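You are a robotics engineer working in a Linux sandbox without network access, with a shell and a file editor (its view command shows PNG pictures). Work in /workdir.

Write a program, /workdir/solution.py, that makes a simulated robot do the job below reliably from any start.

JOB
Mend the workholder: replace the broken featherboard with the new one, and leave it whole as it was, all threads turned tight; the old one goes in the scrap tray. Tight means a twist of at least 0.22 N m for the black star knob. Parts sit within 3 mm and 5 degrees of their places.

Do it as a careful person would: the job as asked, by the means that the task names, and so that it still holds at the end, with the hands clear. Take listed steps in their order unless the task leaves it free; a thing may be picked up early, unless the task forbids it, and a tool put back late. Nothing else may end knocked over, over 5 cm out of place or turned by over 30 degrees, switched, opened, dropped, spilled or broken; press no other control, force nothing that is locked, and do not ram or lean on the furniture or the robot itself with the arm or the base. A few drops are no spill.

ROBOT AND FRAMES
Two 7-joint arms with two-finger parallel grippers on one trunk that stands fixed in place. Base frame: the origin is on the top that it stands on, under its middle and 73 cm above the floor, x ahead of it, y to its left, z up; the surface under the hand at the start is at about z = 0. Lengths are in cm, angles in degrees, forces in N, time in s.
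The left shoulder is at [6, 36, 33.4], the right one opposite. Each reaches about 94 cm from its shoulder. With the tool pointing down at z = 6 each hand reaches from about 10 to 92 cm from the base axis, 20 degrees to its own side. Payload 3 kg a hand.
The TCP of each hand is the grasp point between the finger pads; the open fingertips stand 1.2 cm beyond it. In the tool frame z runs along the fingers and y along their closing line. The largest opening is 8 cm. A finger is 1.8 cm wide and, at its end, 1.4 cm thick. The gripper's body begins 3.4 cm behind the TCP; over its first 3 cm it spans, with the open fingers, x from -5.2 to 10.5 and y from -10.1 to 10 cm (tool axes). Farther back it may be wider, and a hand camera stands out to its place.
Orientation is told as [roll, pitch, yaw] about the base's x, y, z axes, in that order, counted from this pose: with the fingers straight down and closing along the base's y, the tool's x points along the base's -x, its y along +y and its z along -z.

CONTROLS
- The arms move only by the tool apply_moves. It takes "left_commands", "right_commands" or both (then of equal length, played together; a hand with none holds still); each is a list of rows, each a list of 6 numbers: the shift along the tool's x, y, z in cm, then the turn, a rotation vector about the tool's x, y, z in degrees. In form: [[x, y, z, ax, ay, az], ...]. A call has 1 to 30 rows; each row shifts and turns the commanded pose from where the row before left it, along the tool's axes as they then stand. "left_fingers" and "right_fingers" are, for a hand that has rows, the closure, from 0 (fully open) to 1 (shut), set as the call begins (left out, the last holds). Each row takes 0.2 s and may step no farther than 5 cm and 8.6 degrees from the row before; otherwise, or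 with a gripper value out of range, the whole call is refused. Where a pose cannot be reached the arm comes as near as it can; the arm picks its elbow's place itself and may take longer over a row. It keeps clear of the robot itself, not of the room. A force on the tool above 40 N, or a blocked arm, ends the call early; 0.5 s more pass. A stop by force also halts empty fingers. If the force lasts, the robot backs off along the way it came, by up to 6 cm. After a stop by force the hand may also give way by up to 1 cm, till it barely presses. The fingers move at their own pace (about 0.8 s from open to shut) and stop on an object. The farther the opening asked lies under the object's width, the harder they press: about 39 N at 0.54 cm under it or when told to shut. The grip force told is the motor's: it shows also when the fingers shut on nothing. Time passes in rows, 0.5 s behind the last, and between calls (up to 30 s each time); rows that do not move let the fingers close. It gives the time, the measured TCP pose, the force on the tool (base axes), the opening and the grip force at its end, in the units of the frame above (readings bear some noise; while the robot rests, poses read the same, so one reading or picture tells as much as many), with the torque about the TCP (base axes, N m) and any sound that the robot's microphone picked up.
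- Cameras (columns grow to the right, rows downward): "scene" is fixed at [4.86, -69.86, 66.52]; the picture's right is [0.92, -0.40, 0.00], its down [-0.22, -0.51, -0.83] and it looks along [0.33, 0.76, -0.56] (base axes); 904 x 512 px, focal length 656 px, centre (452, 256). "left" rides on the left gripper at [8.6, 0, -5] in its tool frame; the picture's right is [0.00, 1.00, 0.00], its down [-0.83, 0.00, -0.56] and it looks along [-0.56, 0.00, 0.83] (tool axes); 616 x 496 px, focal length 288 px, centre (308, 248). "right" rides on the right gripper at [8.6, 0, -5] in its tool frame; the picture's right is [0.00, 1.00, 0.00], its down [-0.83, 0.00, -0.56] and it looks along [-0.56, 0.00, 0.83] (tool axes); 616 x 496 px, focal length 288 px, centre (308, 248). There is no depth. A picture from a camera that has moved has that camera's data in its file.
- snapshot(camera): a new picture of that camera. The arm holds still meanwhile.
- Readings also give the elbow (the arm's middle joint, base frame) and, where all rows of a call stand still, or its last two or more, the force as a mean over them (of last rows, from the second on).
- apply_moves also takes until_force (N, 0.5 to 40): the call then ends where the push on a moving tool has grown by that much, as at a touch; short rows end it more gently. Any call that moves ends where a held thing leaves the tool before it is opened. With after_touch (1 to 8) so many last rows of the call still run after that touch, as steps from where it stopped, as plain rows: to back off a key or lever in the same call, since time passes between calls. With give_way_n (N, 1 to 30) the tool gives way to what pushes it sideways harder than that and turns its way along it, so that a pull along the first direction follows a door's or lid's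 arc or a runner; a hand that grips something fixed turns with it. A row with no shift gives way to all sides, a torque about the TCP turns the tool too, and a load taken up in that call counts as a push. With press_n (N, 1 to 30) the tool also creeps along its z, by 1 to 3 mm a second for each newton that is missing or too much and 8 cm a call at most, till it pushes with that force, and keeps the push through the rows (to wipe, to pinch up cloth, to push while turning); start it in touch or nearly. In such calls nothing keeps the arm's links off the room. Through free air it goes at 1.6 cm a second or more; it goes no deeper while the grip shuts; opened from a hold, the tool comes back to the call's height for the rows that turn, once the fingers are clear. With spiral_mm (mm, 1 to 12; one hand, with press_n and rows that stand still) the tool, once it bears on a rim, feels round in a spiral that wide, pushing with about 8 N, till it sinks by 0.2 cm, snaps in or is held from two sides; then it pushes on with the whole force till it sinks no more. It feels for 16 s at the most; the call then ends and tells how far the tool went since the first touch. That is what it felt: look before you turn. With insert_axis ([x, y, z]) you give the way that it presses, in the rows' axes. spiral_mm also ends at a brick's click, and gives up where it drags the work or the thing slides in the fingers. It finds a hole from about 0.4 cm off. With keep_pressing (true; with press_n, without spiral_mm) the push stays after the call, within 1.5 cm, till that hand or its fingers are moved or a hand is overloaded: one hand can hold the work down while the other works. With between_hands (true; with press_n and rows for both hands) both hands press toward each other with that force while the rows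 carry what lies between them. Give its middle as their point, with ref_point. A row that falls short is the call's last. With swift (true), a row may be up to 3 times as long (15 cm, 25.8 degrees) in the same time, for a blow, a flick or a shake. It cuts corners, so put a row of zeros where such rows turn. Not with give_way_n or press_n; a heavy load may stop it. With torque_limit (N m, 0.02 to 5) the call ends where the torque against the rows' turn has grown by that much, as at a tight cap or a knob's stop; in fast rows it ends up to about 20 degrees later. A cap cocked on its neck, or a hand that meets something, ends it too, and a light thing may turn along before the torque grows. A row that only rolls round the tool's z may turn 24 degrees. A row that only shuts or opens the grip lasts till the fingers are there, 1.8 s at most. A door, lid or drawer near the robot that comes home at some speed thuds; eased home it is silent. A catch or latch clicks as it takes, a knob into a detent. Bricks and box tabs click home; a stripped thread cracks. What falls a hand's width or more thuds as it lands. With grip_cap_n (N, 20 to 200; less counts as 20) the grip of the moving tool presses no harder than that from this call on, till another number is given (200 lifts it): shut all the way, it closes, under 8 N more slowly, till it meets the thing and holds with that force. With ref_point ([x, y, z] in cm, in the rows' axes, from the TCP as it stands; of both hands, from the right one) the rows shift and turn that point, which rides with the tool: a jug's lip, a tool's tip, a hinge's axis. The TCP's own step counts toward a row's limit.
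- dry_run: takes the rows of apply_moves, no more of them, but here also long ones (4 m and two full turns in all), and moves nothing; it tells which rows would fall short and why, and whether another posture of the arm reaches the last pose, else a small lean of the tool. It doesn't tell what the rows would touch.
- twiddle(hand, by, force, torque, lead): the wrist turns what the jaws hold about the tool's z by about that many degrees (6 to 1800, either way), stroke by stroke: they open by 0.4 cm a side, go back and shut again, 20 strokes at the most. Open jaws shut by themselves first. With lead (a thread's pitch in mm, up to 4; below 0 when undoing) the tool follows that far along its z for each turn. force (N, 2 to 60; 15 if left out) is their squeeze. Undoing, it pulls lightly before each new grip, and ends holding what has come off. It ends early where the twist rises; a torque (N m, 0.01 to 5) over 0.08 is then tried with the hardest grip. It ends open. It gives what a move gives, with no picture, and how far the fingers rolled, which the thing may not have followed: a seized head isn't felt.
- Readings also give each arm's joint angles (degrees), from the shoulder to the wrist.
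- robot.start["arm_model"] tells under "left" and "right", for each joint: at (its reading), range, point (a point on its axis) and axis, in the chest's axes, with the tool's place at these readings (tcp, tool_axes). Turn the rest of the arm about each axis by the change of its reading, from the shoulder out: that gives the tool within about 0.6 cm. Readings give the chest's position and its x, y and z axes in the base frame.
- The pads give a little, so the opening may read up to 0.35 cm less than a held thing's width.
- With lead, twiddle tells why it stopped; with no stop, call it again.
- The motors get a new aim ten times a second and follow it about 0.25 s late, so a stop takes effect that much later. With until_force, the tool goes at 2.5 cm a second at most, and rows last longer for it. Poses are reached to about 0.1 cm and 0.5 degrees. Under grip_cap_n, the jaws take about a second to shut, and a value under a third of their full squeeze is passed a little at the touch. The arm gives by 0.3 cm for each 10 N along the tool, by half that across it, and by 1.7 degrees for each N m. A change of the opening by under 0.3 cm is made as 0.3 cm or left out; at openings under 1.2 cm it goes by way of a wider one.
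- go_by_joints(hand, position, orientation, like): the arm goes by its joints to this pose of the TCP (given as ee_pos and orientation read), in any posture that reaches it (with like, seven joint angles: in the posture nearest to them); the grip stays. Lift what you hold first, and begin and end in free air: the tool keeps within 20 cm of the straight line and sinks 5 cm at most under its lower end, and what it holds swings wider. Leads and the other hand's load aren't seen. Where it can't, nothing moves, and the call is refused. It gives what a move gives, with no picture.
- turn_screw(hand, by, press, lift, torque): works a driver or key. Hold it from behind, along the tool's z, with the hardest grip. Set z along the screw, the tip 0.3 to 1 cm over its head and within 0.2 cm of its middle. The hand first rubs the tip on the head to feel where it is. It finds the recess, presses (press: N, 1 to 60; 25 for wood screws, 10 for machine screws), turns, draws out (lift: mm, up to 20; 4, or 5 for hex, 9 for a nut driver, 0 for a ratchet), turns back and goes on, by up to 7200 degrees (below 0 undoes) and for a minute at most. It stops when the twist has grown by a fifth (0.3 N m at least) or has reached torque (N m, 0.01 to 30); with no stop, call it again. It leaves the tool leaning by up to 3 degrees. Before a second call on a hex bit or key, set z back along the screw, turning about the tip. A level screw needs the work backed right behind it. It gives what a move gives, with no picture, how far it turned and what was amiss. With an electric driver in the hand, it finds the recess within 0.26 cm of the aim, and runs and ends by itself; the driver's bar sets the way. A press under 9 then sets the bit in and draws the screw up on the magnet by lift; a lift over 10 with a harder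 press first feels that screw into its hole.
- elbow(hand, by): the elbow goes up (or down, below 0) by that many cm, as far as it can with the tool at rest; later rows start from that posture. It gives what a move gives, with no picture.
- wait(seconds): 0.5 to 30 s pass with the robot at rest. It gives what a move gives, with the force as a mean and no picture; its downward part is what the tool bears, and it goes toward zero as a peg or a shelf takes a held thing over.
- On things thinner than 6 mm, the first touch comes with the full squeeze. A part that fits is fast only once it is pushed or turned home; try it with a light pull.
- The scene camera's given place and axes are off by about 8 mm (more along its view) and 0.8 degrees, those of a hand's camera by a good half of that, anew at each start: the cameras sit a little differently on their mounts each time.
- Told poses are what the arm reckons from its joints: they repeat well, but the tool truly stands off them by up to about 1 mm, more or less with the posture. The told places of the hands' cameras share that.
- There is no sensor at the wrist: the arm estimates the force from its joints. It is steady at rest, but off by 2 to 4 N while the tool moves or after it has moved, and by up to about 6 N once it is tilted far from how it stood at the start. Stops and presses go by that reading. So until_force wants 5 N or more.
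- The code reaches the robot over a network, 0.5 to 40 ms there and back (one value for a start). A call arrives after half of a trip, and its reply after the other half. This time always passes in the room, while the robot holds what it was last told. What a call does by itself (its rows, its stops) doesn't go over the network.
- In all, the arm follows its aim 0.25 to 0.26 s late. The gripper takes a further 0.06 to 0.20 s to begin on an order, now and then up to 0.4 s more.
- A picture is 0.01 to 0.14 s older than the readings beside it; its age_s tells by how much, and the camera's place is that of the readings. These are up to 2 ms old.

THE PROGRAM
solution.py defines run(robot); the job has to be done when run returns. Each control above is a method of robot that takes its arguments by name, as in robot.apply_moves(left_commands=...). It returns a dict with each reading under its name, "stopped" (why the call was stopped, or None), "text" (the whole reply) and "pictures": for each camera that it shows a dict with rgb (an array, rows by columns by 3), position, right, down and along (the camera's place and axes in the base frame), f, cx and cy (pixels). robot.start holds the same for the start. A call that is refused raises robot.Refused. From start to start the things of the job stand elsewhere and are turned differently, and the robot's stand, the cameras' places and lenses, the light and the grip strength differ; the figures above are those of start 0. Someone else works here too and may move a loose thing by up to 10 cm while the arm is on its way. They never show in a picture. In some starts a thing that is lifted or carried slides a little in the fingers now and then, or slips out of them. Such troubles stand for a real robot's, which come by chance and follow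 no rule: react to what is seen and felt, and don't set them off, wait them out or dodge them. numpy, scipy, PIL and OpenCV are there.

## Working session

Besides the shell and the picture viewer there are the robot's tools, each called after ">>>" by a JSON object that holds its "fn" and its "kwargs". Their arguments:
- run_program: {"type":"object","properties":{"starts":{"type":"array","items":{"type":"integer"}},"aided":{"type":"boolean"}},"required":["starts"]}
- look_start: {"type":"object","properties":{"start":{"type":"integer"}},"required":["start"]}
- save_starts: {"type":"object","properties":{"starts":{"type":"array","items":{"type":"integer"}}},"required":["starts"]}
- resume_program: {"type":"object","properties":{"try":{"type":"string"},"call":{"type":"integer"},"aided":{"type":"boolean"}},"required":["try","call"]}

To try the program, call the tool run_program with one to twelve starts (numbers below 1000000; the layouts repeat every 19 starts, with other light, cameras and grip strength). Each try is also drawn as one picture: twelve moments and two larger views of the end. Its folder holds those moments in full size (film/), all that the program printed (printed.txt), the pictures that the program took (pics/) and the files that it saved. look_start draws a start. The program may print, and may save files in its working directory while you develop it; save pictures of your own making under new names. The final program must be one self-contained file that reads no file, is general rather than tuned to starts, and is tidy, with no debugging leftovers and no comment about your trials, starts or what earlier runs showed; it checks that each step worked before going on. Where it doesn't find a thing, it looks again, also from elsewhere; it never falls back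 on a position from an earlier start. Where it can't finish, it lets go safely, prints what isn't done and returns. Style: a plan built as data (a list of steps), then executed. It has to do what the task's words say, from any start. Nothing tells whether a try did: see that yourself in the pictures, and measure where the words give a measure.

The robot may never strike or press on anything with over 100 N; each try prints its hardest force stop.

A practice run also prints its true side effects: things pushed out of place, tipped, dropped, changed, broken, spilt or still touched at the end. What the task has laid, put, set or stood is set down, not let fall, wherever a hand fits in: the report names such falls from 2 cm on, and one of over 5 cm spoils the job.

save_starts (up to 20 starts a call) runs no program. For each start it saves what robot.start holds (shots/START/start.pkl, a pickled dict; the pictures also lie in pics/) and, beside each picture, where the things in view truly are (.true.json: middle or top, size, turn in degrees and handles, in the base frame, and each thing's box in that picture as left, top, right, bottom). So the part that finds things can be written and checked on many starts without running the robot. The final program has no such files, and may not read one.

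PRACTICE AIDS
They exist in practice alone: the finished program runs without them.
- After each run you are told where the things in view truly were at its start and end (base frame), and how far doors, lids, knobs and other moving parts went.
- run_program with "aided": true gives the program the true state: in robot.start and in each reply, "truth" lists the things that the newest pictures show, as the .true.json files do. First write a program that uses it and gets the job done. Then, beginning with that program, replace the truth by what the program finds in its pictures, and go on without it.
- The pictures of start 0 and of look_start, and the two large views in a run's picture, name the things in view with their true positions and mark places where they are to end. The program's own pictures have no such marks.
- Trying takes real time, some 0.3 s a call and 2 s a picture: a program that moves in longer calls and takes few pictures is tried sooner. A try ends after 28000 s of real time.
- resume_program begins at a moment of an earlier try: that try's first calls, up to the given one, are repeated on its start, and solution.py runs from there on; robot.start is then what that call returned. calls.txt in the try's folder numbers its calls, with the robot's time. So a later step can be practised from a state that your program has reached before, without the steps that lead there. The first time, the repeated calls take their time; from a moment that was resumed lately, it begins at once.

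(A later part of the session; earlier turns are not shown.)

```bash
cd /workdir && sed -n 231,400p dev/src/d_scene.py; cat dev/src/c_arm.py
```

```text
            yaws = np.arange(0, 360, part.kind.period or 15)
            return [(2.0 * (part.kind is SPACER and yaw > 0), self.seat(part) @ pose(yaw=yaw)) for yaw in yaws]
        if target == "tray":
            return [(abs(x), self.tray.frame @ pose(x, yaw=yaw) @ pose(-part.kind.middle[0], z=TRAY_FLOOR) @ lying)
                    for x in (0, 0.8, -0.8) for yaw in (0, 180) for lying in part.kind.rests[:2]]
        yaws = np.arange(0, 360, 30) if lean(rest) > LEVEL or part.kind.size > 5 else np.arange(0, 360, 60)
        spots = grid(span(42, 2) + 3, np.arange(-32, 25, 2), [0], [0], [0], yaws)
        spots = spots[length(spots[:, :2] - (3, 0)) < 43]
        frames = self.plate.frame @ twists(spots) @ rest
        in_reach = np.any([np.abs(arm.polar(frames[:, :3, 3])[0] - 53) < 22 for arm in self.arms], axis=0)
        points = placed_at_each(frames, part.kind.shape.edges[::7, 0])
        kept = [planes for other in self.parts.values() if other.on_studs and other is not part
                and other.berth is not None for planes in blocks_at(other.berth, other.kind.shape.blocks)]
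        ground = Ground(self.blocks(part) + self.bounds(None) + self.clutter + kept, self.plate.middle, 60, 0.6)
        room = ground.room_round(points)
        costs = (0.06 * length(spots[:, :2]) + 0.3 * np.abs(np.sin(np.radians(spots[:, 5])))
                 + 0.1 * np.maximum(spots[:, 1], 0) + 0.6 * np.maximum(5 + 7 * (lean(rest) > LEVEL) - room, 0))
        usable = in_reach & (room > 3) & (points[..., 0].min(1) > 8)
        return [(costs[i], frames[i]) for i in np.argsort(costs) if usable[i]]

    def berth(self, arm, part, grasp, target, places):
        """The best of the places for a part held with this grasp: (cost, place)."""
        blocks = self.blocks(part, target != "studs") + self.bounds(arm)
        if target != "studs":
            blocks += blocks_at(self.plate.frame, FULL_STACK)
        opening = part.width(grasp) + (TRAY_PLAY if target == "tray" else PLAY)
        if not places:
            return NO_WAY, None
        costs, frames = (np.array(column) for column in zip(*places))
        tools = frames @ inverse(grasp)
        strain = arm.strain(tools)
        usable = np.flatnonzero((strain < 1) & (lean(tools) > 100))
        least = costs + 4 * strain ** 2
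        cost, best = cheapest(((least[i], i) for i in usable[np.argsort(least[usable])]),
                              lambda i: costs[i] - least[i] + self.hindrance(arm, tools[i], opening, blocks, 0.4))
        return (cost, frames[best]) if cost < NO_WAY / 2 else (NO_WAY, None)

    def reserve(self, parts):
        """Keeps a place on the table for each part, so that the small ones leave room for the large."""
        for part in sorted(parts, key=lambda part: -part.kind.size):
            places = self.places(part, "table")
            hold = self.direct(part, self.holds(part, part.frame, True), "table", places)[1]
            part.berth = hold and self.berth(hold.arm, part, hold.grasp, "table", places)[1]

    def direct(self, part, holds, target, places):
        """The best of the holds for taking the part straight to one of the places: (cost, hold)."""
        options = [(hold.cost, hold) for hold in holds if hold.plain or not (part.fussy and target == "studs")]
        return cheapest(options, lambda hold: self.berth(hold.arm, part, hold.grasp, target, places)[0])

    def route(self, part, target):
        """The hold to take the part with, and the places to put it down at on the way, if that is needed."""
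        tipped = lean(part.frame)
        toppled = tipped > LEVEL and not part.on_studs
        if toppled and target != "tray":
            return self.righting(part)
        holds, places = self.holds(part, part.frame, part.on_studs), self.places(part, target)
        cost, hold = self.direct(part, holds, target, places)
        if target == "table" or cost < 7 + 5 * toppled:
            return hold, None
        if toppled and tipped < 180 - LEVEL:
            return (hold, None) if hold else self.righting(part)

        def by_way_of(frame):
            first = self.direct(part, holds[:6], "table", [(0.0, frame)])[0]
            return first if first >= NO_WAY else first + self.direct(
                part, self.holds(part, frame, False, 1.5), target, places)[0]

        rest = part.kind.rests[int(tipped > 90)]
        longer, stopover = cheapest(self.places(part, "table", rest)[:4500:23], by_way_of)
        if longer + 3 < cost:
            return self.direct(part, holds[:6], "table", [(0.0, stopover)])[1], [(0.0, stopover)]
        return hold, None

    def righting(self, part):
        """The hold and the places on the table that leave a toppled part most nearly upright."""
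        kind = part.kind
        tools = np.array([pose(pitch=pitch, roll=roll) @ DOWN for pitch, roll in grid(span(75, 2.5), span(40, 5))])
        tools = tools[lean(tools) > 102]
        body = placed_at_each(tools, BODY)[..., 2].min(1)
        options = []
        for hold in self.holds(part, part.frame, False, 20):
            frames = tools @ hold.grasp
            underside = placed_at_each(frames, kind.shape.edges[::3, 0])[..., 2].min(1)
            fingers = placed_at_each(tools, finger_points(part.width(hold.grasp) + PLAY))[..., 2].min(1)
            floor = np.minimum(underside, fingers)
            left = lean(frames) if 180 in kind.rolls else 90 - np.abs(90 - lean(frames))
            stage = np.searchsorted(kind.tips, left + 8)
            height = placed_at_each(frames, kind.middle[None])[:, 0, 2] - floor
            costs = (30 * stage + 0.15 * np.abs(left - np.unique(np.abs(kind.rolls))[stage]) + height
                     + 0.05 * (180 - lean(tools)) + 2 * np.maximum(2 + floor - body, 0))
            costs += NO_WAY * ((body < floor + 0.5) | (fingers < underside - 0.6) | ((stage > 0) & (height > 4)))
            for level in np.unique(stage[costs < NO_WAY]):
                best = np.where(stage == level, costs, NO_WAY).argmin()
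                options.append((hold.cost + costs[best], (level, hold, shifted(frames[best], z=-floor[best]))))
        failures = np.zeros(len(kind.rolls))
        for _, (level, hold, rest) in by_cost(options):
            if failures[level] < 10:
                places = [(cost, frame) for cost, frame in self.places(part, "table", shifted(rest, *-rest[:2, 3]))
                          if frame[:, 0] @ part.frame[:, 0] < 0.6]
                if self.berth(hold.arm, part, hold.grasp, "table", places)[1] is not None:
                    return hold, places
                failures[level] += 1
        return None, None

    def haul(self, part):
        """How to slide a hemmed-in part to where it can be taken: the arm, its pose on the part, and the shift."""
        middle, ground = part.middle, self.ground_for(part, 12)
        points = middle + (part.kind.shape.points(part.frame) - middle) * (0.85, 0.85, 1)
        top = Ground(part.blocks(), middle, 1).under(middle)
        blocks = {arm: self.blocks(part) + self.bounds(arm) for arm in self.arms}
        options = []
        for way, distance in grid(range(0, 360, 30), (1, 2, 4, 7, 10)):
            shift = distance * pose(yaw=way)[:3, 0]
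            if ground.lift_for(points + np.linspace(0, shift, 12)[1:, None]).max() > 0.4:
                continue
            hands = [(arm, pose(*middle[:2], top + 1.2, yaw) @ DOWN) for arm in self.arms for yaw in range(0, 360, 30)]
            costs = [sum(self.hindrance(arm, shifted(tool, *share * shift), 0, blocks[arm]) for share in (0, 1))
                     + 2 * (not arm.calibrated) for arm, tool in hands]
            options.append((0.25 * distance + min(costs), (*hands[int(np.argmin(costs))], shift)))

        def taking(option):
            holds = self.holds(part, shifted(part.frame, *option[2]), False, 0)
            return holds[0].cost if holds else NO_WAY

        return cheapest(by_cost(options), taking)[1]

    def viewpoint(self, arm, thing, wish):
        """A pose near the wished one from which the hand's camera sees the thing well: (cost, pose)."""
        hiding = self.blocks(thing, workholder=thing is not self.plate)
        blocks = self.blocks() + self.bounds(arm)
        points = thing.kind.shape.points(thing.frame)
        points = points[points[:, 2] > points[:, 2].mean() - 0.01][::3]
        aside = (0, 5, -5, 10, -10, 17, -17)
        moves = grid(aside, aside, (0, 6, 14), (0, 40, -40, 90, -90, 180))
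        costs = 0.1 * np.linalg.norm(moves[:, :3], axis=1) + 0.01 * np.abs(moves[:, 3])
        options = ((costs[i], shifted(turned(wish, wish[:3, 3], moves[i, 3]), *moves[i, :3]))
                   for i in np.argsort(costs))

        def extra(tool):
            cost = self.hindrance(arm, tool, arm.opening, blocks)
            return cost if cost >= NO_WAY else cost + 10 * max(0, 0.75 - arm.share_in_sight(tool, points, hiding))

        return cheapest(options, extra)

    def crossing(self, arm, goal):
        """The lowest clear way to a goal by the joints: the pose where it begins, and its legs as (pose, angles)."""
        groups = (self.blocks() + self.walls() + TABLE, self.robot(arm))
        points = np.vstack([BODY, finger_points(arm.opening)])
        if arm.part:
            points = np.vstack([points, arm.part.kind.shape.points(arm.grasp)])

        def gaps(tools):
            return np.array([clearance(placed_at_each(tools, points).reshape(-1, 3), blocks) for blocks in groups])

        wanted = np.minimum(gaps(np.array([arm.aim, goal])) - 0.3, (2, 0))
        options = []
        for arch, height in itertools.product((0, 15, 30), (0, HOVER, 17, 22, 30, 38)):
            start, end = (shifted(tool, z=max(height - tool[2, 3], 0)) for tool in (arm.aim, goal))
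            first = arm.joints_for(start, arm.joints) if height > arm.aim[2, 3] else arm.joints
            last = arm.joints_for(end)
            middle = (first + last) / 2 - (0, arch, 0, 0, 0, 0, 0)
            tools = arm.tools_at(np.vstack([np.linspace(first, middle, 20), np.linspace(middle, last, 20)]))
            if arch and arm.strain(tools[20]) > 0.5:
                continue
            shortfall = np.maximum(wanted - gaps(tools), 0) @ (4, 0.5)
            legs = [(tools[20], middle)] * (arch > 0) + [(end, last)]
            options.append((shortfall + 0.01 * height + 0.05 * arch, (start, legs)))
            if shortfall == 0:
                break
        return by_cost(options)[0][1]


# ---------------------------------------------------------------- the arms

DOWN = pose(pitch=180)     # the tool with its fingers straight down
WRIST_BACK = 20.7          # the wrist's centre lies this far behind the TCP
WRIST_SIDE = 8.8           # and this far toward the shoulder
UPPER_ARM = 32.7           # from the shoulder to the elbow
FOREARM = 39.3             # from the elbow to the wrist's centre
KINKS = (14.6, 12.1)       # the angles between these two lines and the axes of their links
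MIDDLE_ROLL = -45.0        # the middle of the last joint's range
SLOP = 0.3                 # how far the tool may stay behind its aim


class Trouble(Exception):
    """Something did not go as planned; the step may be tried again."""


def body_points():
    """Points on the gripper's body, its camera and the wrist, in tool axes."""
    layers = [at_height(grid(np.linspace(-5.2, 4, 7), np.linspace(-10.1, 10.1, 15)), -4.1),
              at_height(grid(np.linspace(5, 10.5, 5), (-2.5, 0, 2.5)), -3.4)]
    for z in (-7, -11):
        layers.append(at_height(along_outline(rectangle(-5.2, 4, -10.1, 10.1), 2.5)[0], z))
        layers.append(at_height(rectangle(6, 10.5, -2.5, 2.5), z))
    return np.vstack(layers + [at_height(circle(9, count=14), z) for z in (-14, -20, -26, -32)])


def finger_points(opening):
    thickness = ((1.2, 1.4), (0.4, 1.6), (-0.5, 1.9), (-1.5, 2.5), (-2.8, 2.8))
    return np.array([(x, side * (opening / 2 + share * thick), z) for z, thick in thickness
                     for x in (-0.9, 0, 0.9) for share in (0, 0.5, 1) for side in (-1, 1)])


BODY = body_points()


def camera_of(picture):
    frame = pose(*picture["position"])
    frame[:3, :3] = Rotation.from_matrix(np.c_[picture["right"], picture["down"], picture["along"]]).as_matrix()
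    return frame


def line_to(start, goal, stride, turn=7.5):
    """Poses on the straight way to the goal, at most a stride and a turn apart."""
    step = step_between(start, goal)
    count = int(np.ceil(max(np.linalg.norm(step[:3]) / stride, np.linalg.norm(step[3:]) / turn, 1e-6)))
    return [start @ twists(step * (i + 1) / count) for i in range(count)]


class Arm:
    """One arm with its hand and camera. The aim is the pose that it was last told."""

    def __init__(self, robot, side):
        self.robot, self.side, self.reply = robot, side, robot.start
        self.sense = 1 if side == "left" else -1
        self.model = robot.start["arm_model"][side]
        self.pivots = np.add(robot.start["chest position"], self.model["point"])
        self.shoulder = self.pivots[1]
        self.aim = self.home = self.tool
        self.lens = inverse(self.tool) @ camera_of(robot.start["pictures"][side])
        self.mount = np.eye(4)
        self.calibrated = False
        self.part = None       # what the hand holds
        self.grasp = None      # its pose in tool axes
        self.pinch = 0.0       # and the opening at which it was gripped
        self.stopover = None   # places on the table for it, if it has to be taken anew on its way
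        self.balked = []       # the places that the hand has failed to reach

    def read(self, name):
        return np.array(self.reply[f"{self.side}_{name}"], float)

    @property
    def tool(self):
        roll, pitch, yaw = self.read("orientation")
        return pose(*self.read("ee_pos"), yaw, pitch, roll) @ DOWN

    @property
    def opening(self):
        return float(self.read("grip_width"))

    @property
    def joints(self):
        return self.read("joint angles")

    def polar(self, point):
        """The level distance and the bearing of a point from the shoulder."""
        offset = point[..., :2] - self.shoulder[:2]
        return length(offset), heading(offset)

    def tool_at(self, radius, bearing, z, roll, tilt=0.0):
        """The tool's pose from its place round the shoulder, its roll, and its tilt toward the shoulder."""
        return (pose(*self.shoulder[:2], z, bearing) @ pose(radius, pitch=tilt)
                @ pose(yaw=self.sense * roll) @ DOWN)

    def lookout(self, swing=0.0, roll=0.0, tilt=22.0):
        """A pose high over the table in front of the arm's base; as it is, also the place to rest."""
        bearing = self.polar(self.home[:3, 3])[1] - self.sense * swing
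        return self.tool_at(44 - WRIST_BACK * np.sin(np.radians(tilt)), bearing, 56, roll, tilt)

    def posture(self, tool):
        """Roughly the joint angles for a pose with the elbow straight up, and the wrist's place."""
        ahead = tool[..., :3, 2]
        wrist = tool[..., :3, 3] - WRIST_BACK * ahead - self.shoulder
        pitch = np.arcsin((unit(wrist[..., :2]) * ahead[..., :2]).sum(-1))
        out, up = length(wrist[..., :2]) - WRIST_SIDE * np.cos(pitch), wrist[..., 2] - WRIST_SIDE * np.sin(pitch)
        distance, slope = np.hypot(out, up), np.degrees(np.arctan2(out, up))
        upper = slope - corner(distance, UPPER_ARM, FOREARM) - KINKS[0]
        lower = slope + corner(distance, FOREARM, UPPER_ARM) + KINKS[1]
        tilt = unit(np.cross((0, 0, -1), ahead) + 1e-12) * (180 - lean(tool))[..., None]
        yaw = heading(Rotation.from_rotvec(-tilt, degrees=True).apply(-tool[..., :3, 0]))
        roll = MIDDLE_ROLL + wrapped(self.sense * (yaw - heading(wrist)) - MIDDLE_ROLL)
        joints = (-self.sense * heading(wrist), upper, 0, lower - upper, 0, 180 - lower - np.degrees(pitch), roll)
        return np.stack(np.broadcast_arrays(*joints), -1), wrist

    def strain(self, tool):
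        """0 where the arm reaches with ease; 1 where it meets a limit or the trunk, or its elbow juts out."""
        joints, wrist = self.posture(tool)
        swing, upper, _, fold, _, bend, roll = np.moveaxis(joints, -1, 0)
        outward = unit(wrist[..., :2])
        along = np.clip(-outward @ self.shoulder[:2], 0, length(wrist[..., :2]))
        trunk = length(self.shoulder[:2] + along[..., None] * outward)
        jut = UPPER_ARM * np.sin(np.radians(np.maximum(-upper, 0))) * np.sin(np.radians(swing))
        limits = ((fold - 165) / 12, (74 - fold) / 26, (-2 - bend) / 22, (np.abs(roll - MIDDLE_ROLL) - 105) / 45,
                  (np.abs(swing) - 100) / 30, (12 - trunk) / 8, (jut - 7) / 5)
        return np.maximum(np.max(limits, axis=0), 0)

    def tools_at(self, joints):
        """The tool's poses for rows of joint angles."""
        tools = np.eye(4)
        for pivot, axis, turns in zip(self.pivots, self.model["axis"], (joints - self.model["at"]).T):
            frames = twists(np.outer(turns, np.r_[0, 0, 0, axis]))
            frames[:, :3, 3] = pivot - frames[:, :3, :3] @ pivot
            tools = tools @ frames
        return tools @ self.home

    def joints_for(self, tool, like=None):
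        """The joint angles for a pose, near the given ones or else with the elbow up or a little inward."""
        def misses(joints):
            miss = step_between(tool, self.tools_at(joints[None])[0])
            return np.r_[miss[:3], miss[3:] / 3, (joints - like) / 300]

        if like is None:
            like = self.posture(tool)[0]
            like[4] = 4 * max(like[3] - 170, 0)
        limits = np.transpose(self.model["range"]) + ((1,), (-1,))
        return least_squares(misses, np.clip(like, *limits), bounds=limits, ftol=1e-3).x

    def call(self, control, **arguments):
        """Uses a control of this arm; gives why it stopped, or an empty string."""
        self.reply = getattr(self.robot, control)(hand=self.side, **arguments)
        self.aim = self.tool
        return self.reply["stopped"] or ""

    def follow(self, path, **options):
        """Moves through the poses; gives why it stopped, or an empty string."""
        for first in range(0, len(path), 30):
            poses = [self.aim] + list(path[first:first + 30])
            rows = [np.round(step_between(a, b), 5).tolist() for a, b in zip(poses, poses[1:])]
            self.reply = self.robot.apply_moves(**{f"{self.side}_commands": rows}, **options)
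            stopped = self.reply["stopped"] or ("out of reach" if "out of reach" in self.reply["text"] else "")
            if "on the row's line" in stopped:
                way = unit(poses[-1][:3, 3] - poses[0][:3, 3] + 1e-9)
                self.aim = shifted(poses[0], *way * ((self.tool - poses[0])[:3, 3] @ way))
            elif stopped or "press_n" in options:
                self.aim = self.tool
            else:
                self.aim = poses[-1]
            if stopped:
                return stopped
        return ""

    def glide(self, goal, stride=2.0, **options):
        return self.follow(line_to(self.aim, goal, stride), **options)

    def fingers(self, opening):
        self.follow([self.aim], **{f"{self.side}_fingers": float(np.clip(1 - opening / 8, 0, 1))})

    def press(self, force, path=None, **options):
        """Pushes straight down with a force, at rest or along a path."""
        return self.follow(path or [self.aim] * 10, press_n=force, insert_axis=(-self.aim[2, :3]).tolist(), **options)

    def swing(self, goal, joints):
        """Goes to a pose by the joints, or if that is refused along the same way; gives why it stopped."""
        roll, pitch, yaw = Rotation.from_matrix((goal @ DOWN)[:3, :3]).as_euler("xyz", degrees=True).tolist()
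        try:
            stopped = self.call("go_by_joints", position=goal[:3, 3].tolist(), orientation=[roll, pitch, yaw],
                                like=joints.tolist())
        except self.robot.Refused:
            corners = [self.aim, *self.tools_at(np.linspace(self.joints, joints, 7))[1:-1], goal]
            return self.follow([tool for leg in zip(corners, corners[1:]) for tool in line_to(*leg, 3)])
        self.aim = self.aim if stopped else goal
        return stopped

    def settle(self):
        """In free air, lets the reading correct the aim; gives by about how much that was off."""
        miss = step_between(self.aim, self.tool)
        off = max(length(miss[:3]), length(miss[3:]) / 6)
        self.aim = self.aim @ twists(miss * (0.4 if off < SLOP else 1))
        return off

    def look(self, blocks=(), with_part=True):
        """A view from the hand's camera, in which the fingers and the blocks hide what lies behind."""
        picture = self.robot.snapshot(camera=self.side)["pictures"][self.side]
        told = camera_of(picture)
        view = View(picture, told @ self.mount)
        view.tool = told @ inverse(self.lens)
        view.own = self.in_the_way(view.tool, with_part)
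        return view.veil(view.own + list(blocks))

    def share_in_sight(self, tool, points, blocks):
        """The share of the points that the camera would see from this pose."""
        camera = tool @ self.lens
        rays = placed(inverse(camera), points)
        picture = self.robot.start["pictures"][self.side]
        framed = (np.abs(rays[:, :2]) * picture["f"] < 0.93 * rays[:, 2:] * (picture["cx"], picture["cy"])).all(1)
        blocks = blocks_at(inverse(camera), blocks + self.in_the_way(tool))
        return float((framed & (first_hit(rays, blocks) > 0.95)).mean())

    def in_the_way(self, tool, with_part=True):
        """The blocks of the fingers and of what they hold, as far as they hide things from the camera."""
        blocks = [block(rectangle(-1.3, 1.3, *sorted((side * self.opening / 2, side * 14))), -4, 1.4)
                  for side in (-1, 1)]
        if self.part and with_part:
            blocks += blocks_at(self.grasp, self.part.kind.shape.blocks)
        return blocks_at(tool, blocks)
```

```bash
cd /workdir && cat dev/src/b_vision.py
```

```text
# ---------------------------------------------------------------- vision

DIRECTIONS = 8
SLACKS = np.array([0, 1, 2, 4, 7, 12])   # pixels by which an edge may be off
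COARSE = 4                               # pixels in a cell of the depth map


class View:
    """A picture made ready for matching, with the place of its camera."""

    def __init__(self, picture, camera):
        self.camera = camera
        self.focal = picture["f"]
        self.centre = np.array([picture["cx"], picture["cy"]]) - 0.5
        rgb = picture["rgb"].astype(np.float32)
        self.height, self.width = rgb.shape[:2]
        self.image = cv2.GaussianBlur(rgb, (0, 0), 0.7)
        self.edges = self.edge_maps(np.log(rgb + 25))
        tones = np.log(cv2.GaussianBlur(rgb, (0, 0), 1.5) + 4)
        light = tones.mean(2)
        small = cv2.resize(light * 45, None, fx=0.25, fy=0.25, interpolation=cv2.INTER_AREA)
        around = cv2.resize(cv2.medianBlur(small.astype(np.uint8), 41), light.shape[::-1]) / 45
        self.tones = (tones[..., 0] - tones[..., 1], tones[..., 2] - tones[..., 1], light - around)
        self.tints = {}
        self.veil([])

    @staticmethod
    def edge_maps(image):
        """How clearly an edge of each direction runs within each slack of each pixel."""
        y, x = np.mgrid[-6:7, -6:7].astype(np.float32)
        slopes = []
        for angle in np.arange(DIRECTIONS) * np.pi / DIRECTIONS:
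            along = x * np.cos(angle) + y * np.sin(angle)
            across = y * np.cos(angle) - x * np.sin(angle)
            kernel = across * np.exp(-0.5 * (across ** 2 + (along / 2.2) ** 2))
            slope = cv2.filter2D(image, -1, (kernel / (kernel * across).sum()).astype(np.float32))
            slopes.append(np.sqrt((slope ** 2).sum(2)))
        slopes = np.array(slopes)
        strength = np.maximum(slopes - np.roll(slopes, DIRECTIONS // 2, 0), 0) ** 2
        maps = (255 * strength / (strength + 0.03 ** 2)).astype(np.uint8)
        discs = [cv2.getStructuringElement(cv2.MORPH_ELLIPSE, (2 * r + 1, 2 * r + 1)) for r in SLACKS]
        return np.array([[cv2.blur(cv2.dilate(m, disc), (r | 1, r | 1)) for m in maps]
                         for r, disc in zip(SLACKS, discs)])

    def tint(self, kind):
        """How well each pixel has the colour of a kind, from 0 to 1."""
        if kind not in self.tints:
            fit = 1.0
            for tone, (low, high), soft in zip(self.tones, (kind.red, kind.blue, kind.light), (0.1, 0.15, 0.4)):
                fit = fit * np.clip(1 - np.maximum(low - tone, tone - high) / soft, 0, 1)
            self.tints[kind] = fit.astype(np.float32)
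        return self.tints[kind]

    def veil(self, blocks):
        """Notes how far the camera sees before one of these blocks is in the way."""
        rows, columns = np.mgrid[0:self.height:COARSE, 0:self.width:COARSE] + (COARSE - 1) / 2
        rays = np.dstack([(columns - self.centre[0]) / self.focal,
                          (rows - self.centre[1]) / self.focal, np.ones(rows.shape)])
        depth = first_hit(rays, blocks_at(inverse(self.camera), blocks))
        self.depth = cv2.erode(depth.astype(np.float32), np.ones((3, 3), np.uint8))
        return self

    def pixels(self, x, y, z):
        """Column, row and visibility of points in the camera's axes."""
        scale = self.focal / np.maximum(z, 0.5)
        column, row = x * scale + self.centre[0], y * scale + self.centre[1]
        inside = (z > 0.5) & (column > 3) & (column < self.width - 4) & (row > 3) & (row < self.height - 4)
        column, row = np.where(inside, column, 0), np.where(inside, row, 0)
        cell = self.depth[row.astype(int) // COARSE, column.astype(int) // COARSE]
        return column, row, inside & (z < cell + 0.3 + 0.04 * z)

    def project(self, poses, features):
        """Camera coordinates of each feature's point at each pose, and whether it faces the camera."""
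        frames = (inverse(self.camera) @ poses).astype(np.float32)
        turn, shift = frames[:, :3, :3], frames[:, :3, 3:]
        points = features[:, 0].astype(np.float32)
        eye = -(turn * shift).sum(1)
        facing = False
        for normals in features[:, len(features[0]) // 2:].transpose(1, 0, 2):
            facing = facing | (eye @ normals.T > (normals * points).sum(1))
        return (turn @ points.T + shift).transpose(1, 0, 2), turn, facing

    def tint_sums(self, kind, poses):
        place, _, facing = self.project(poses, kind.shape.skin)
        column, row, seen = self.pixels(*place)
        seen &= facing
        fit = self.tint(kind)[(row + 0.5).astype(int), (column + 0.5).astype(int)]
        return np.array([(fit * seen).sum(1), seen.sum(1)])

    def edge_sums(self, edges, poses, slack):
        (x, y, z), turn, facing = self.project(poses, edges)
        column, row, seen = self.pixels(x, y, z)
        seen &= facing
        dx, dy, dz = (turn @ edges[:, 1].T.astype(np.float32)).transpose(1, 0, 2)
        angle = np.arctan2(dy * z - y * dz, dx * z - x * dz)
        direction = np.rint(angle * (DIRECTIONS / np.pi)).astype(int) % DIRECTIONS
        wanted = slack * self.focal / max(float(np.median(z[:, 0])), 3.0)
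        maps = self.edges[np.abs(SLACKS - wanted).argmin()]
        fit = maps[direction, (row + 0.5).astype(int), (column + 0.5).astype(int)]
        return np.array([(fit * seen).sum(1) / 255, seen.sum(1), facing.sum(1)])

    def share_seen(self, kind, frame):
        _, seen, facing = self.edge_sums(kind.shape.edges, frame[None], 0)[:, 0]
        return seen / max(facing, 1)

    def matches(self, edges, frame, reach):
        """The edges in view, each with the miss in pixels to the edge that the picture has near it.

        Gives their points in the camera's axes, the change of each miss with that
        point, the misses and their weights.
        """
        place, turn, facing = self.project(frame[None], edges)
        place = place[:, 0].T.astype(float)
        column, row, seen = self.pixels(*place.T)
        seen &= facing[0]
        place, pixel = place[seen], np.c_[column, row][seen]
        if not len(place):
            return place, place, np.zeros(0), np.zeros(0)
        way = edges[seen, 1] @ turn[0].T
        along = unit(way[:, :2] * place[:, 2:] - place[:, :2] * way[:, 2:] + 1e-9)
        across = along[:, ::-1] * (1, -1)
        offsets = np.arange(-reach - 1, reach + 1.1, 0.5)
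        profile = 0
        for side in (-1.5, 0, 1.5):
            line = (pixel + side * along)[:, None] + offsets[:, None] * across[:, None]
            profile = profile + cv2.remap(self.image, line.astype(np.float32), None, cv2.INTER_LINEAR,
                                          borderMode=cv2.BORDER_REPLICATE) / 3
        slope = np.linalg.norm(profile[:, 2:] - profile[:, :-2], axis=2)
        before, here, after = slope[:, :-2], slope[:, 1:-1], slope[:, 2:]
        contrast = (here / (profile.mean((1, 2))[:, None] + 40)) ** 2
        clear = contrast / (contrast + 0.05 ** 2)
        worth = clear * (here >= before) * (here >= after) * np.exp(-(offsets[2:-2] / reach) ** 2)
        pick = np.arange(len(place)), worth.argmax(1)
        bend = np.minimum(before[pick] - 2 * here[pick] + after[pick], -1e-6)
        miss = offsets[2:-2][pick[1]] + 0.25 * np.clip((before[pick] - after[pick]) / bend, -1, 1)
        lever = np.c_[across, -(across * place[:, :2]).sum(1) / place[:, 2]] * self.focal / place[:, 2:]
        return place, lever, miss, clear[pick] * (worth[pick] > 0)


def nudged(poses, steps):
    """Poses shifted along the outer axes and turned about their own origins."""
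    moves = twists(steps)
    result = moves @ poses
    result[..., :3, 3] = poses[..., :3, 3] + moves[..., :3, 3]
    return result


def in_batches(function, poses):
    return np.concatenate([function(poses[i:i + 4000]) for i in range(0, len(poses), 4000)], axis=-1)


def tint_match(views, kind, poses):
    fit, seen = sum(in_batches(lambda some: view.tint_sums(kind, some), poses) for view in views)
    return fit / np.maximum(seen, 2)


def edge_match(views, kind, poses, slack=0.0, stride=1):
    """The share of a kind's edges that the views bear out; little counts of what is mostly hidden."""
    edges = kind.shape.edges[::stride]
    sums = [in_batches(lambda some: view.edge_sums(edges, some, slack), poses) for view in views]
    fit, seen, facing = sum(sums)
    return fit / np.maximum(seen, 0.55 * facing / len(views) + 1)


def rating(views, kind, poses, slack=0.0, stride=1, colour=1.0):
    """How well the views bear out each pose, from 0 to 1; colour is the share that a wrong colour takes off."""
    tint = tint_match(views, kind, poses) if colour else 1.0
    return edge_match(views, kind, poses, slack, stride) * (1 - colour * (1 - np.sqrt(np.minimum(tint / 0.8, 1))))


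def refine(views, shape, frame, freedom, reaches=(4, 3, 2, 2), mount_freedom=None):
    """Fits a pose to the edges; with mount_freedom also the place of the camera on its hand.

    A freedom tells how far each of three shifts and three turns may be off.
    Gives the pose and the camera's correction, which the views have taken on.
    """
    limits = np.r_[freedom, np.zeros(6) if mount_freedom is None else mount_freedom] + 1e-5
    total, correction = np.zeros(12), np.eye(4)
    for reach in reaches:
        levers, misses, weights = [], [], []
        for view in views:
            place, lever, miss, weight = view.matches(shape.edges, frame, reach)
            outer = lever @ view.camera[:3, :3].T
            arm = placed(view.camera, place) - frame[:3, 3]
            levers.append(np.c_[outer, np.radians(np.cross(arm, outer)),
                                -lever, -np.radians(np.cross(place, lever))])
            misses.append(miss)
            weights.append(weight)
        levers, misses, weights = np.vstack(levers), np.concatenate(misses), np.concatenate(weights)
        step = np.zeros(12)
        for tolerance in (reach, reach / 2, reach / 3, reach / 4):
            trust = weights / (1 + ((misses - levers @ step) / tolerance) ** 2)
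            step = np.linalg.solve((levers.T * trust) @ levers + np.diag(limits ** -2),
                                   (levers.T * trust) @ misses - total / limits ** 2)
        total += step
        frame = nudged(frame, step[:6])
        if mount_freedom is not None:
            correction = correction @ twists(step[6:])
            for view in views:
                view.camera = view.camera @ twists(step[6:])
    return frame, correction


def best_distinct(poses, scores, size, cell, count):
    """The best poses, only one of each bunch."""
    order = np.argsort(-scores)[:30 * count]
    best = poses[order]
    keys = np.rint(np.c_[best[:, :3, 3], size * best[:, :3, 0], size * best[:, :3, 2]] / cell)
    first = np.sort(np.unique(keys, axis=0, return_index=True)[1])
    return best[first[:count]]


def search(views, kind, guesses, spread, freedom, colour=1.0, reaches=(4, 3, 2, 2)):
    """The best pose within spread (three shifts, three turns) of any guess, and its rating."""
    spread, slack = np.array(spread, float), max(spread[:3])
    if colour == 1:
        tints = tint_match(views, kind, guesses)
        guesses = guesses[np.argsort(-tints)[:min(max((tints > 0.3).sum(), 1), 60000)]]
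    chance = np.random.default_rng(0)
    poses = guesses
    for count, stride in ((300, 3), (100, 2), (40, 1), (6, 1)):
        scores = rating(views, kind, poses, slack, stride, colour)
        poses = best_distinct(poses, scores, kind.size, 2.5 * slack + 0.2, count)
        if count > 6:
            steps = chance.uniform(-1, 1, (len(poses), 30, 6)) * spread
            steps[:, 0] = 0
            poses = nudged(np.repeat(poses, 30, axis=0), steps.reshape(-1, 6))
            spread, slack = spread * 0.55, slack * 0.5
    poses = np.array([refine(views, kind.shape, frame, freedom, reaches)[0] for frame in poses])
    scores = rating(views, kind, poses, colour=colour)
    return poses[scores.argmax()], float(scores.max())


def around(frame, x, y, z, about_x, about_y, about_z):
    """The poses on a grid of shifts and turns round a pose."""
    steps = grid(x, y, z, about_x, about_y, about_z)
    return nudged(np.tile(frame, (len(steps), 1, 1)), steps)


def colour_near(views, kind, points):
    """How much of a kind's colour shows round each point; a hidden point counts for little."""
    total = np.zeros(len(points))
    for view in views:
        place = placed(inverse(view.camera), points).T
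        column, row, seen = view.pixels(*place)
        width = int(np.clip(kind.size * view.focal / np.median(np.abs(place[2])), 3, 151))
        near = cv2.blur(view.tint(kind), (width, width))[row.astype(int), column.astype(int)]
        total += near * np.where(seen, 1, 0.4 * (column > 0))
    return total


def away_from(points, places):
    """Which of the points lie at none of these places."""
    return (length(points[:, None, :2] - np.reshape(places, (-1, 3))[:, :2]) > 2.2).all(1)


def elsewhere(poses, kind, places):
    """The poses at which a thing's middle is at none of these places."""
    return poses[away_from(placed_at_each(poses, kind.middle[None])[:, 0], places)]


def lying_about(views, kind, centre, radius, but=(), rests=(np.eye(4),)):
    """The best pose of a thing that rests on the table within radius of centre, and its rating."""
    step = float(np.clip(radius / 20, 0.3, 0.25 + kind.size / 12))
    turn = min(np.degrees(1.6 * step / kind.size), 20.0)
    spots = disc(centre, radius, step)
    guesses = []
    for rest in rests:
        period = kind.period if abs(rest[2, 2]) > 0.99 else 360.0
        yaws = np.linspace(0, period, max(int(period / turn), 1), endpoint=False)
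        colour = colour_near(views, kind, spots + (0, 0, placed(rest, kind.shape.skin[:, 0])[:, 2].mean()))
        best = np.argsort(-colour)[:600000 // len(yaws) // len(rests)]
        near = spots[best[colour[best] > 0.12]]
        frames = np.tile([pose(yaw=yaw) @ rest for yaw in yaws], (len(near), 1, 1, 1))
        frames[..., :3, 3] += near[:, None]
        guesses.append(frames.reshape(-1, 4, 4))
    guesses = elsewhere(np.concatenate(guesses), kind, but)
    if not len(guesses):
        return pose(*centre[:2]), 0.0
    spread = (0.6 * step, 0.6 * step, 0, 0, 0, 0.6 * turn)
    return search(views, kind, guesses, spread, (1, 1, 0, 0, 0, 5))


def leaning_poses(kind, ground, spots, turn, spins):
    """Poses in which a thing rests on the ground with its middle over one of the spots."""
    points = kind.shape.edges[::len(kind.shape.edges) // 45, 0]
    leanings = grid((0, 7, -7, 15, -15, 25, -25), (0, 14, -14, 30, -30))
    poses = []
    for roll, spin in itertools.product(kind.rolls, spins):
        leaning = np.array([pose(pitch=pitch, roll=roll + aside) for pitch, aside in leanings])
        for yaw in np.arange(0, 360, turn):
            frames = pose(yaw=yaw) @ leaning @ pose(yaw=spin) @ pose(*-kind.middle)
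            heights = ground.lift_for(placed_at_each(frames, points) + spots[:, None, None])
            lowest = heights < heights.min(1, keepdims=True) + 0.05 + 0.03 * kind.size
            spot, way = np.nonzero(lowest | ~leanings.any(1))
            frames = frames[way]
            frames[:, :3, 3] += np.c_[spots[spot, :2], heights[spot, way]]
            poses.append(frames)
    return np.concatenate(poses)


def fallen(views, kind, ground, centre, radius, but=()):
    """The best pose of a thing that lies or leans anyhow within radius of centre, and its rating."""
    step = 0.4 + kind.size / 16
    turn = min(np.degrees(2 * step / kind.size), 15.0)
    spread = (0.6 * step, 0.6 * step, 0.2, 0.25 * turn, 0.25 * turn, 0.6 * turn)
    spots = disc(centre, radius, step)
    spots = spots[away_from(spots, but)]
    colour = colour_near(views, kind, spots + np.outer(ground.under(spots) + 1, (0, 0, 1)))
    spots = spots[np.argsort(-colour)[:int(150 + 30 * kind.size)]]
    finds = []
    for spins in ((0,), (0, 20, 40) if kind is KNOB else (0,)):
        guesses = elsewhere(leaning_poses(kind, ground, spots, turn, spins), kind, but)
        finds.append(search(views, kind, guesses, spread, (1, 1, 1, 8, 8, 8), reaches=(6, 4, 3, 2, 2)))
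        spots = disc(placed(finds[0][0], kind.middle), 3.5 * step, step)
    frame, score = max(finds, key=lambda find: find[1])
    options = [(frame, score - 0.07, score)]
    for roll in {0, 180} & set(kind.rolls):
        level = pose(*placed(frame, kind.middle), heading(frame[:, 0]), roll=roll) @ pose(*-kind.middle)
        level = shifted(level, z=ground.lift_for(placed(level, kind.shape.edges[:, 0] * (0.8, 0.8, 1))))
        level = refine(views, kind.shape, level, (1, 1, 0, 0, 0, 5))[0]
        options.append((level, *rating(views, kind, level[None]).repeat(2)))
    frame, _, score = max(options, key=lambda option: option[1])
    return frame, float(score)
```

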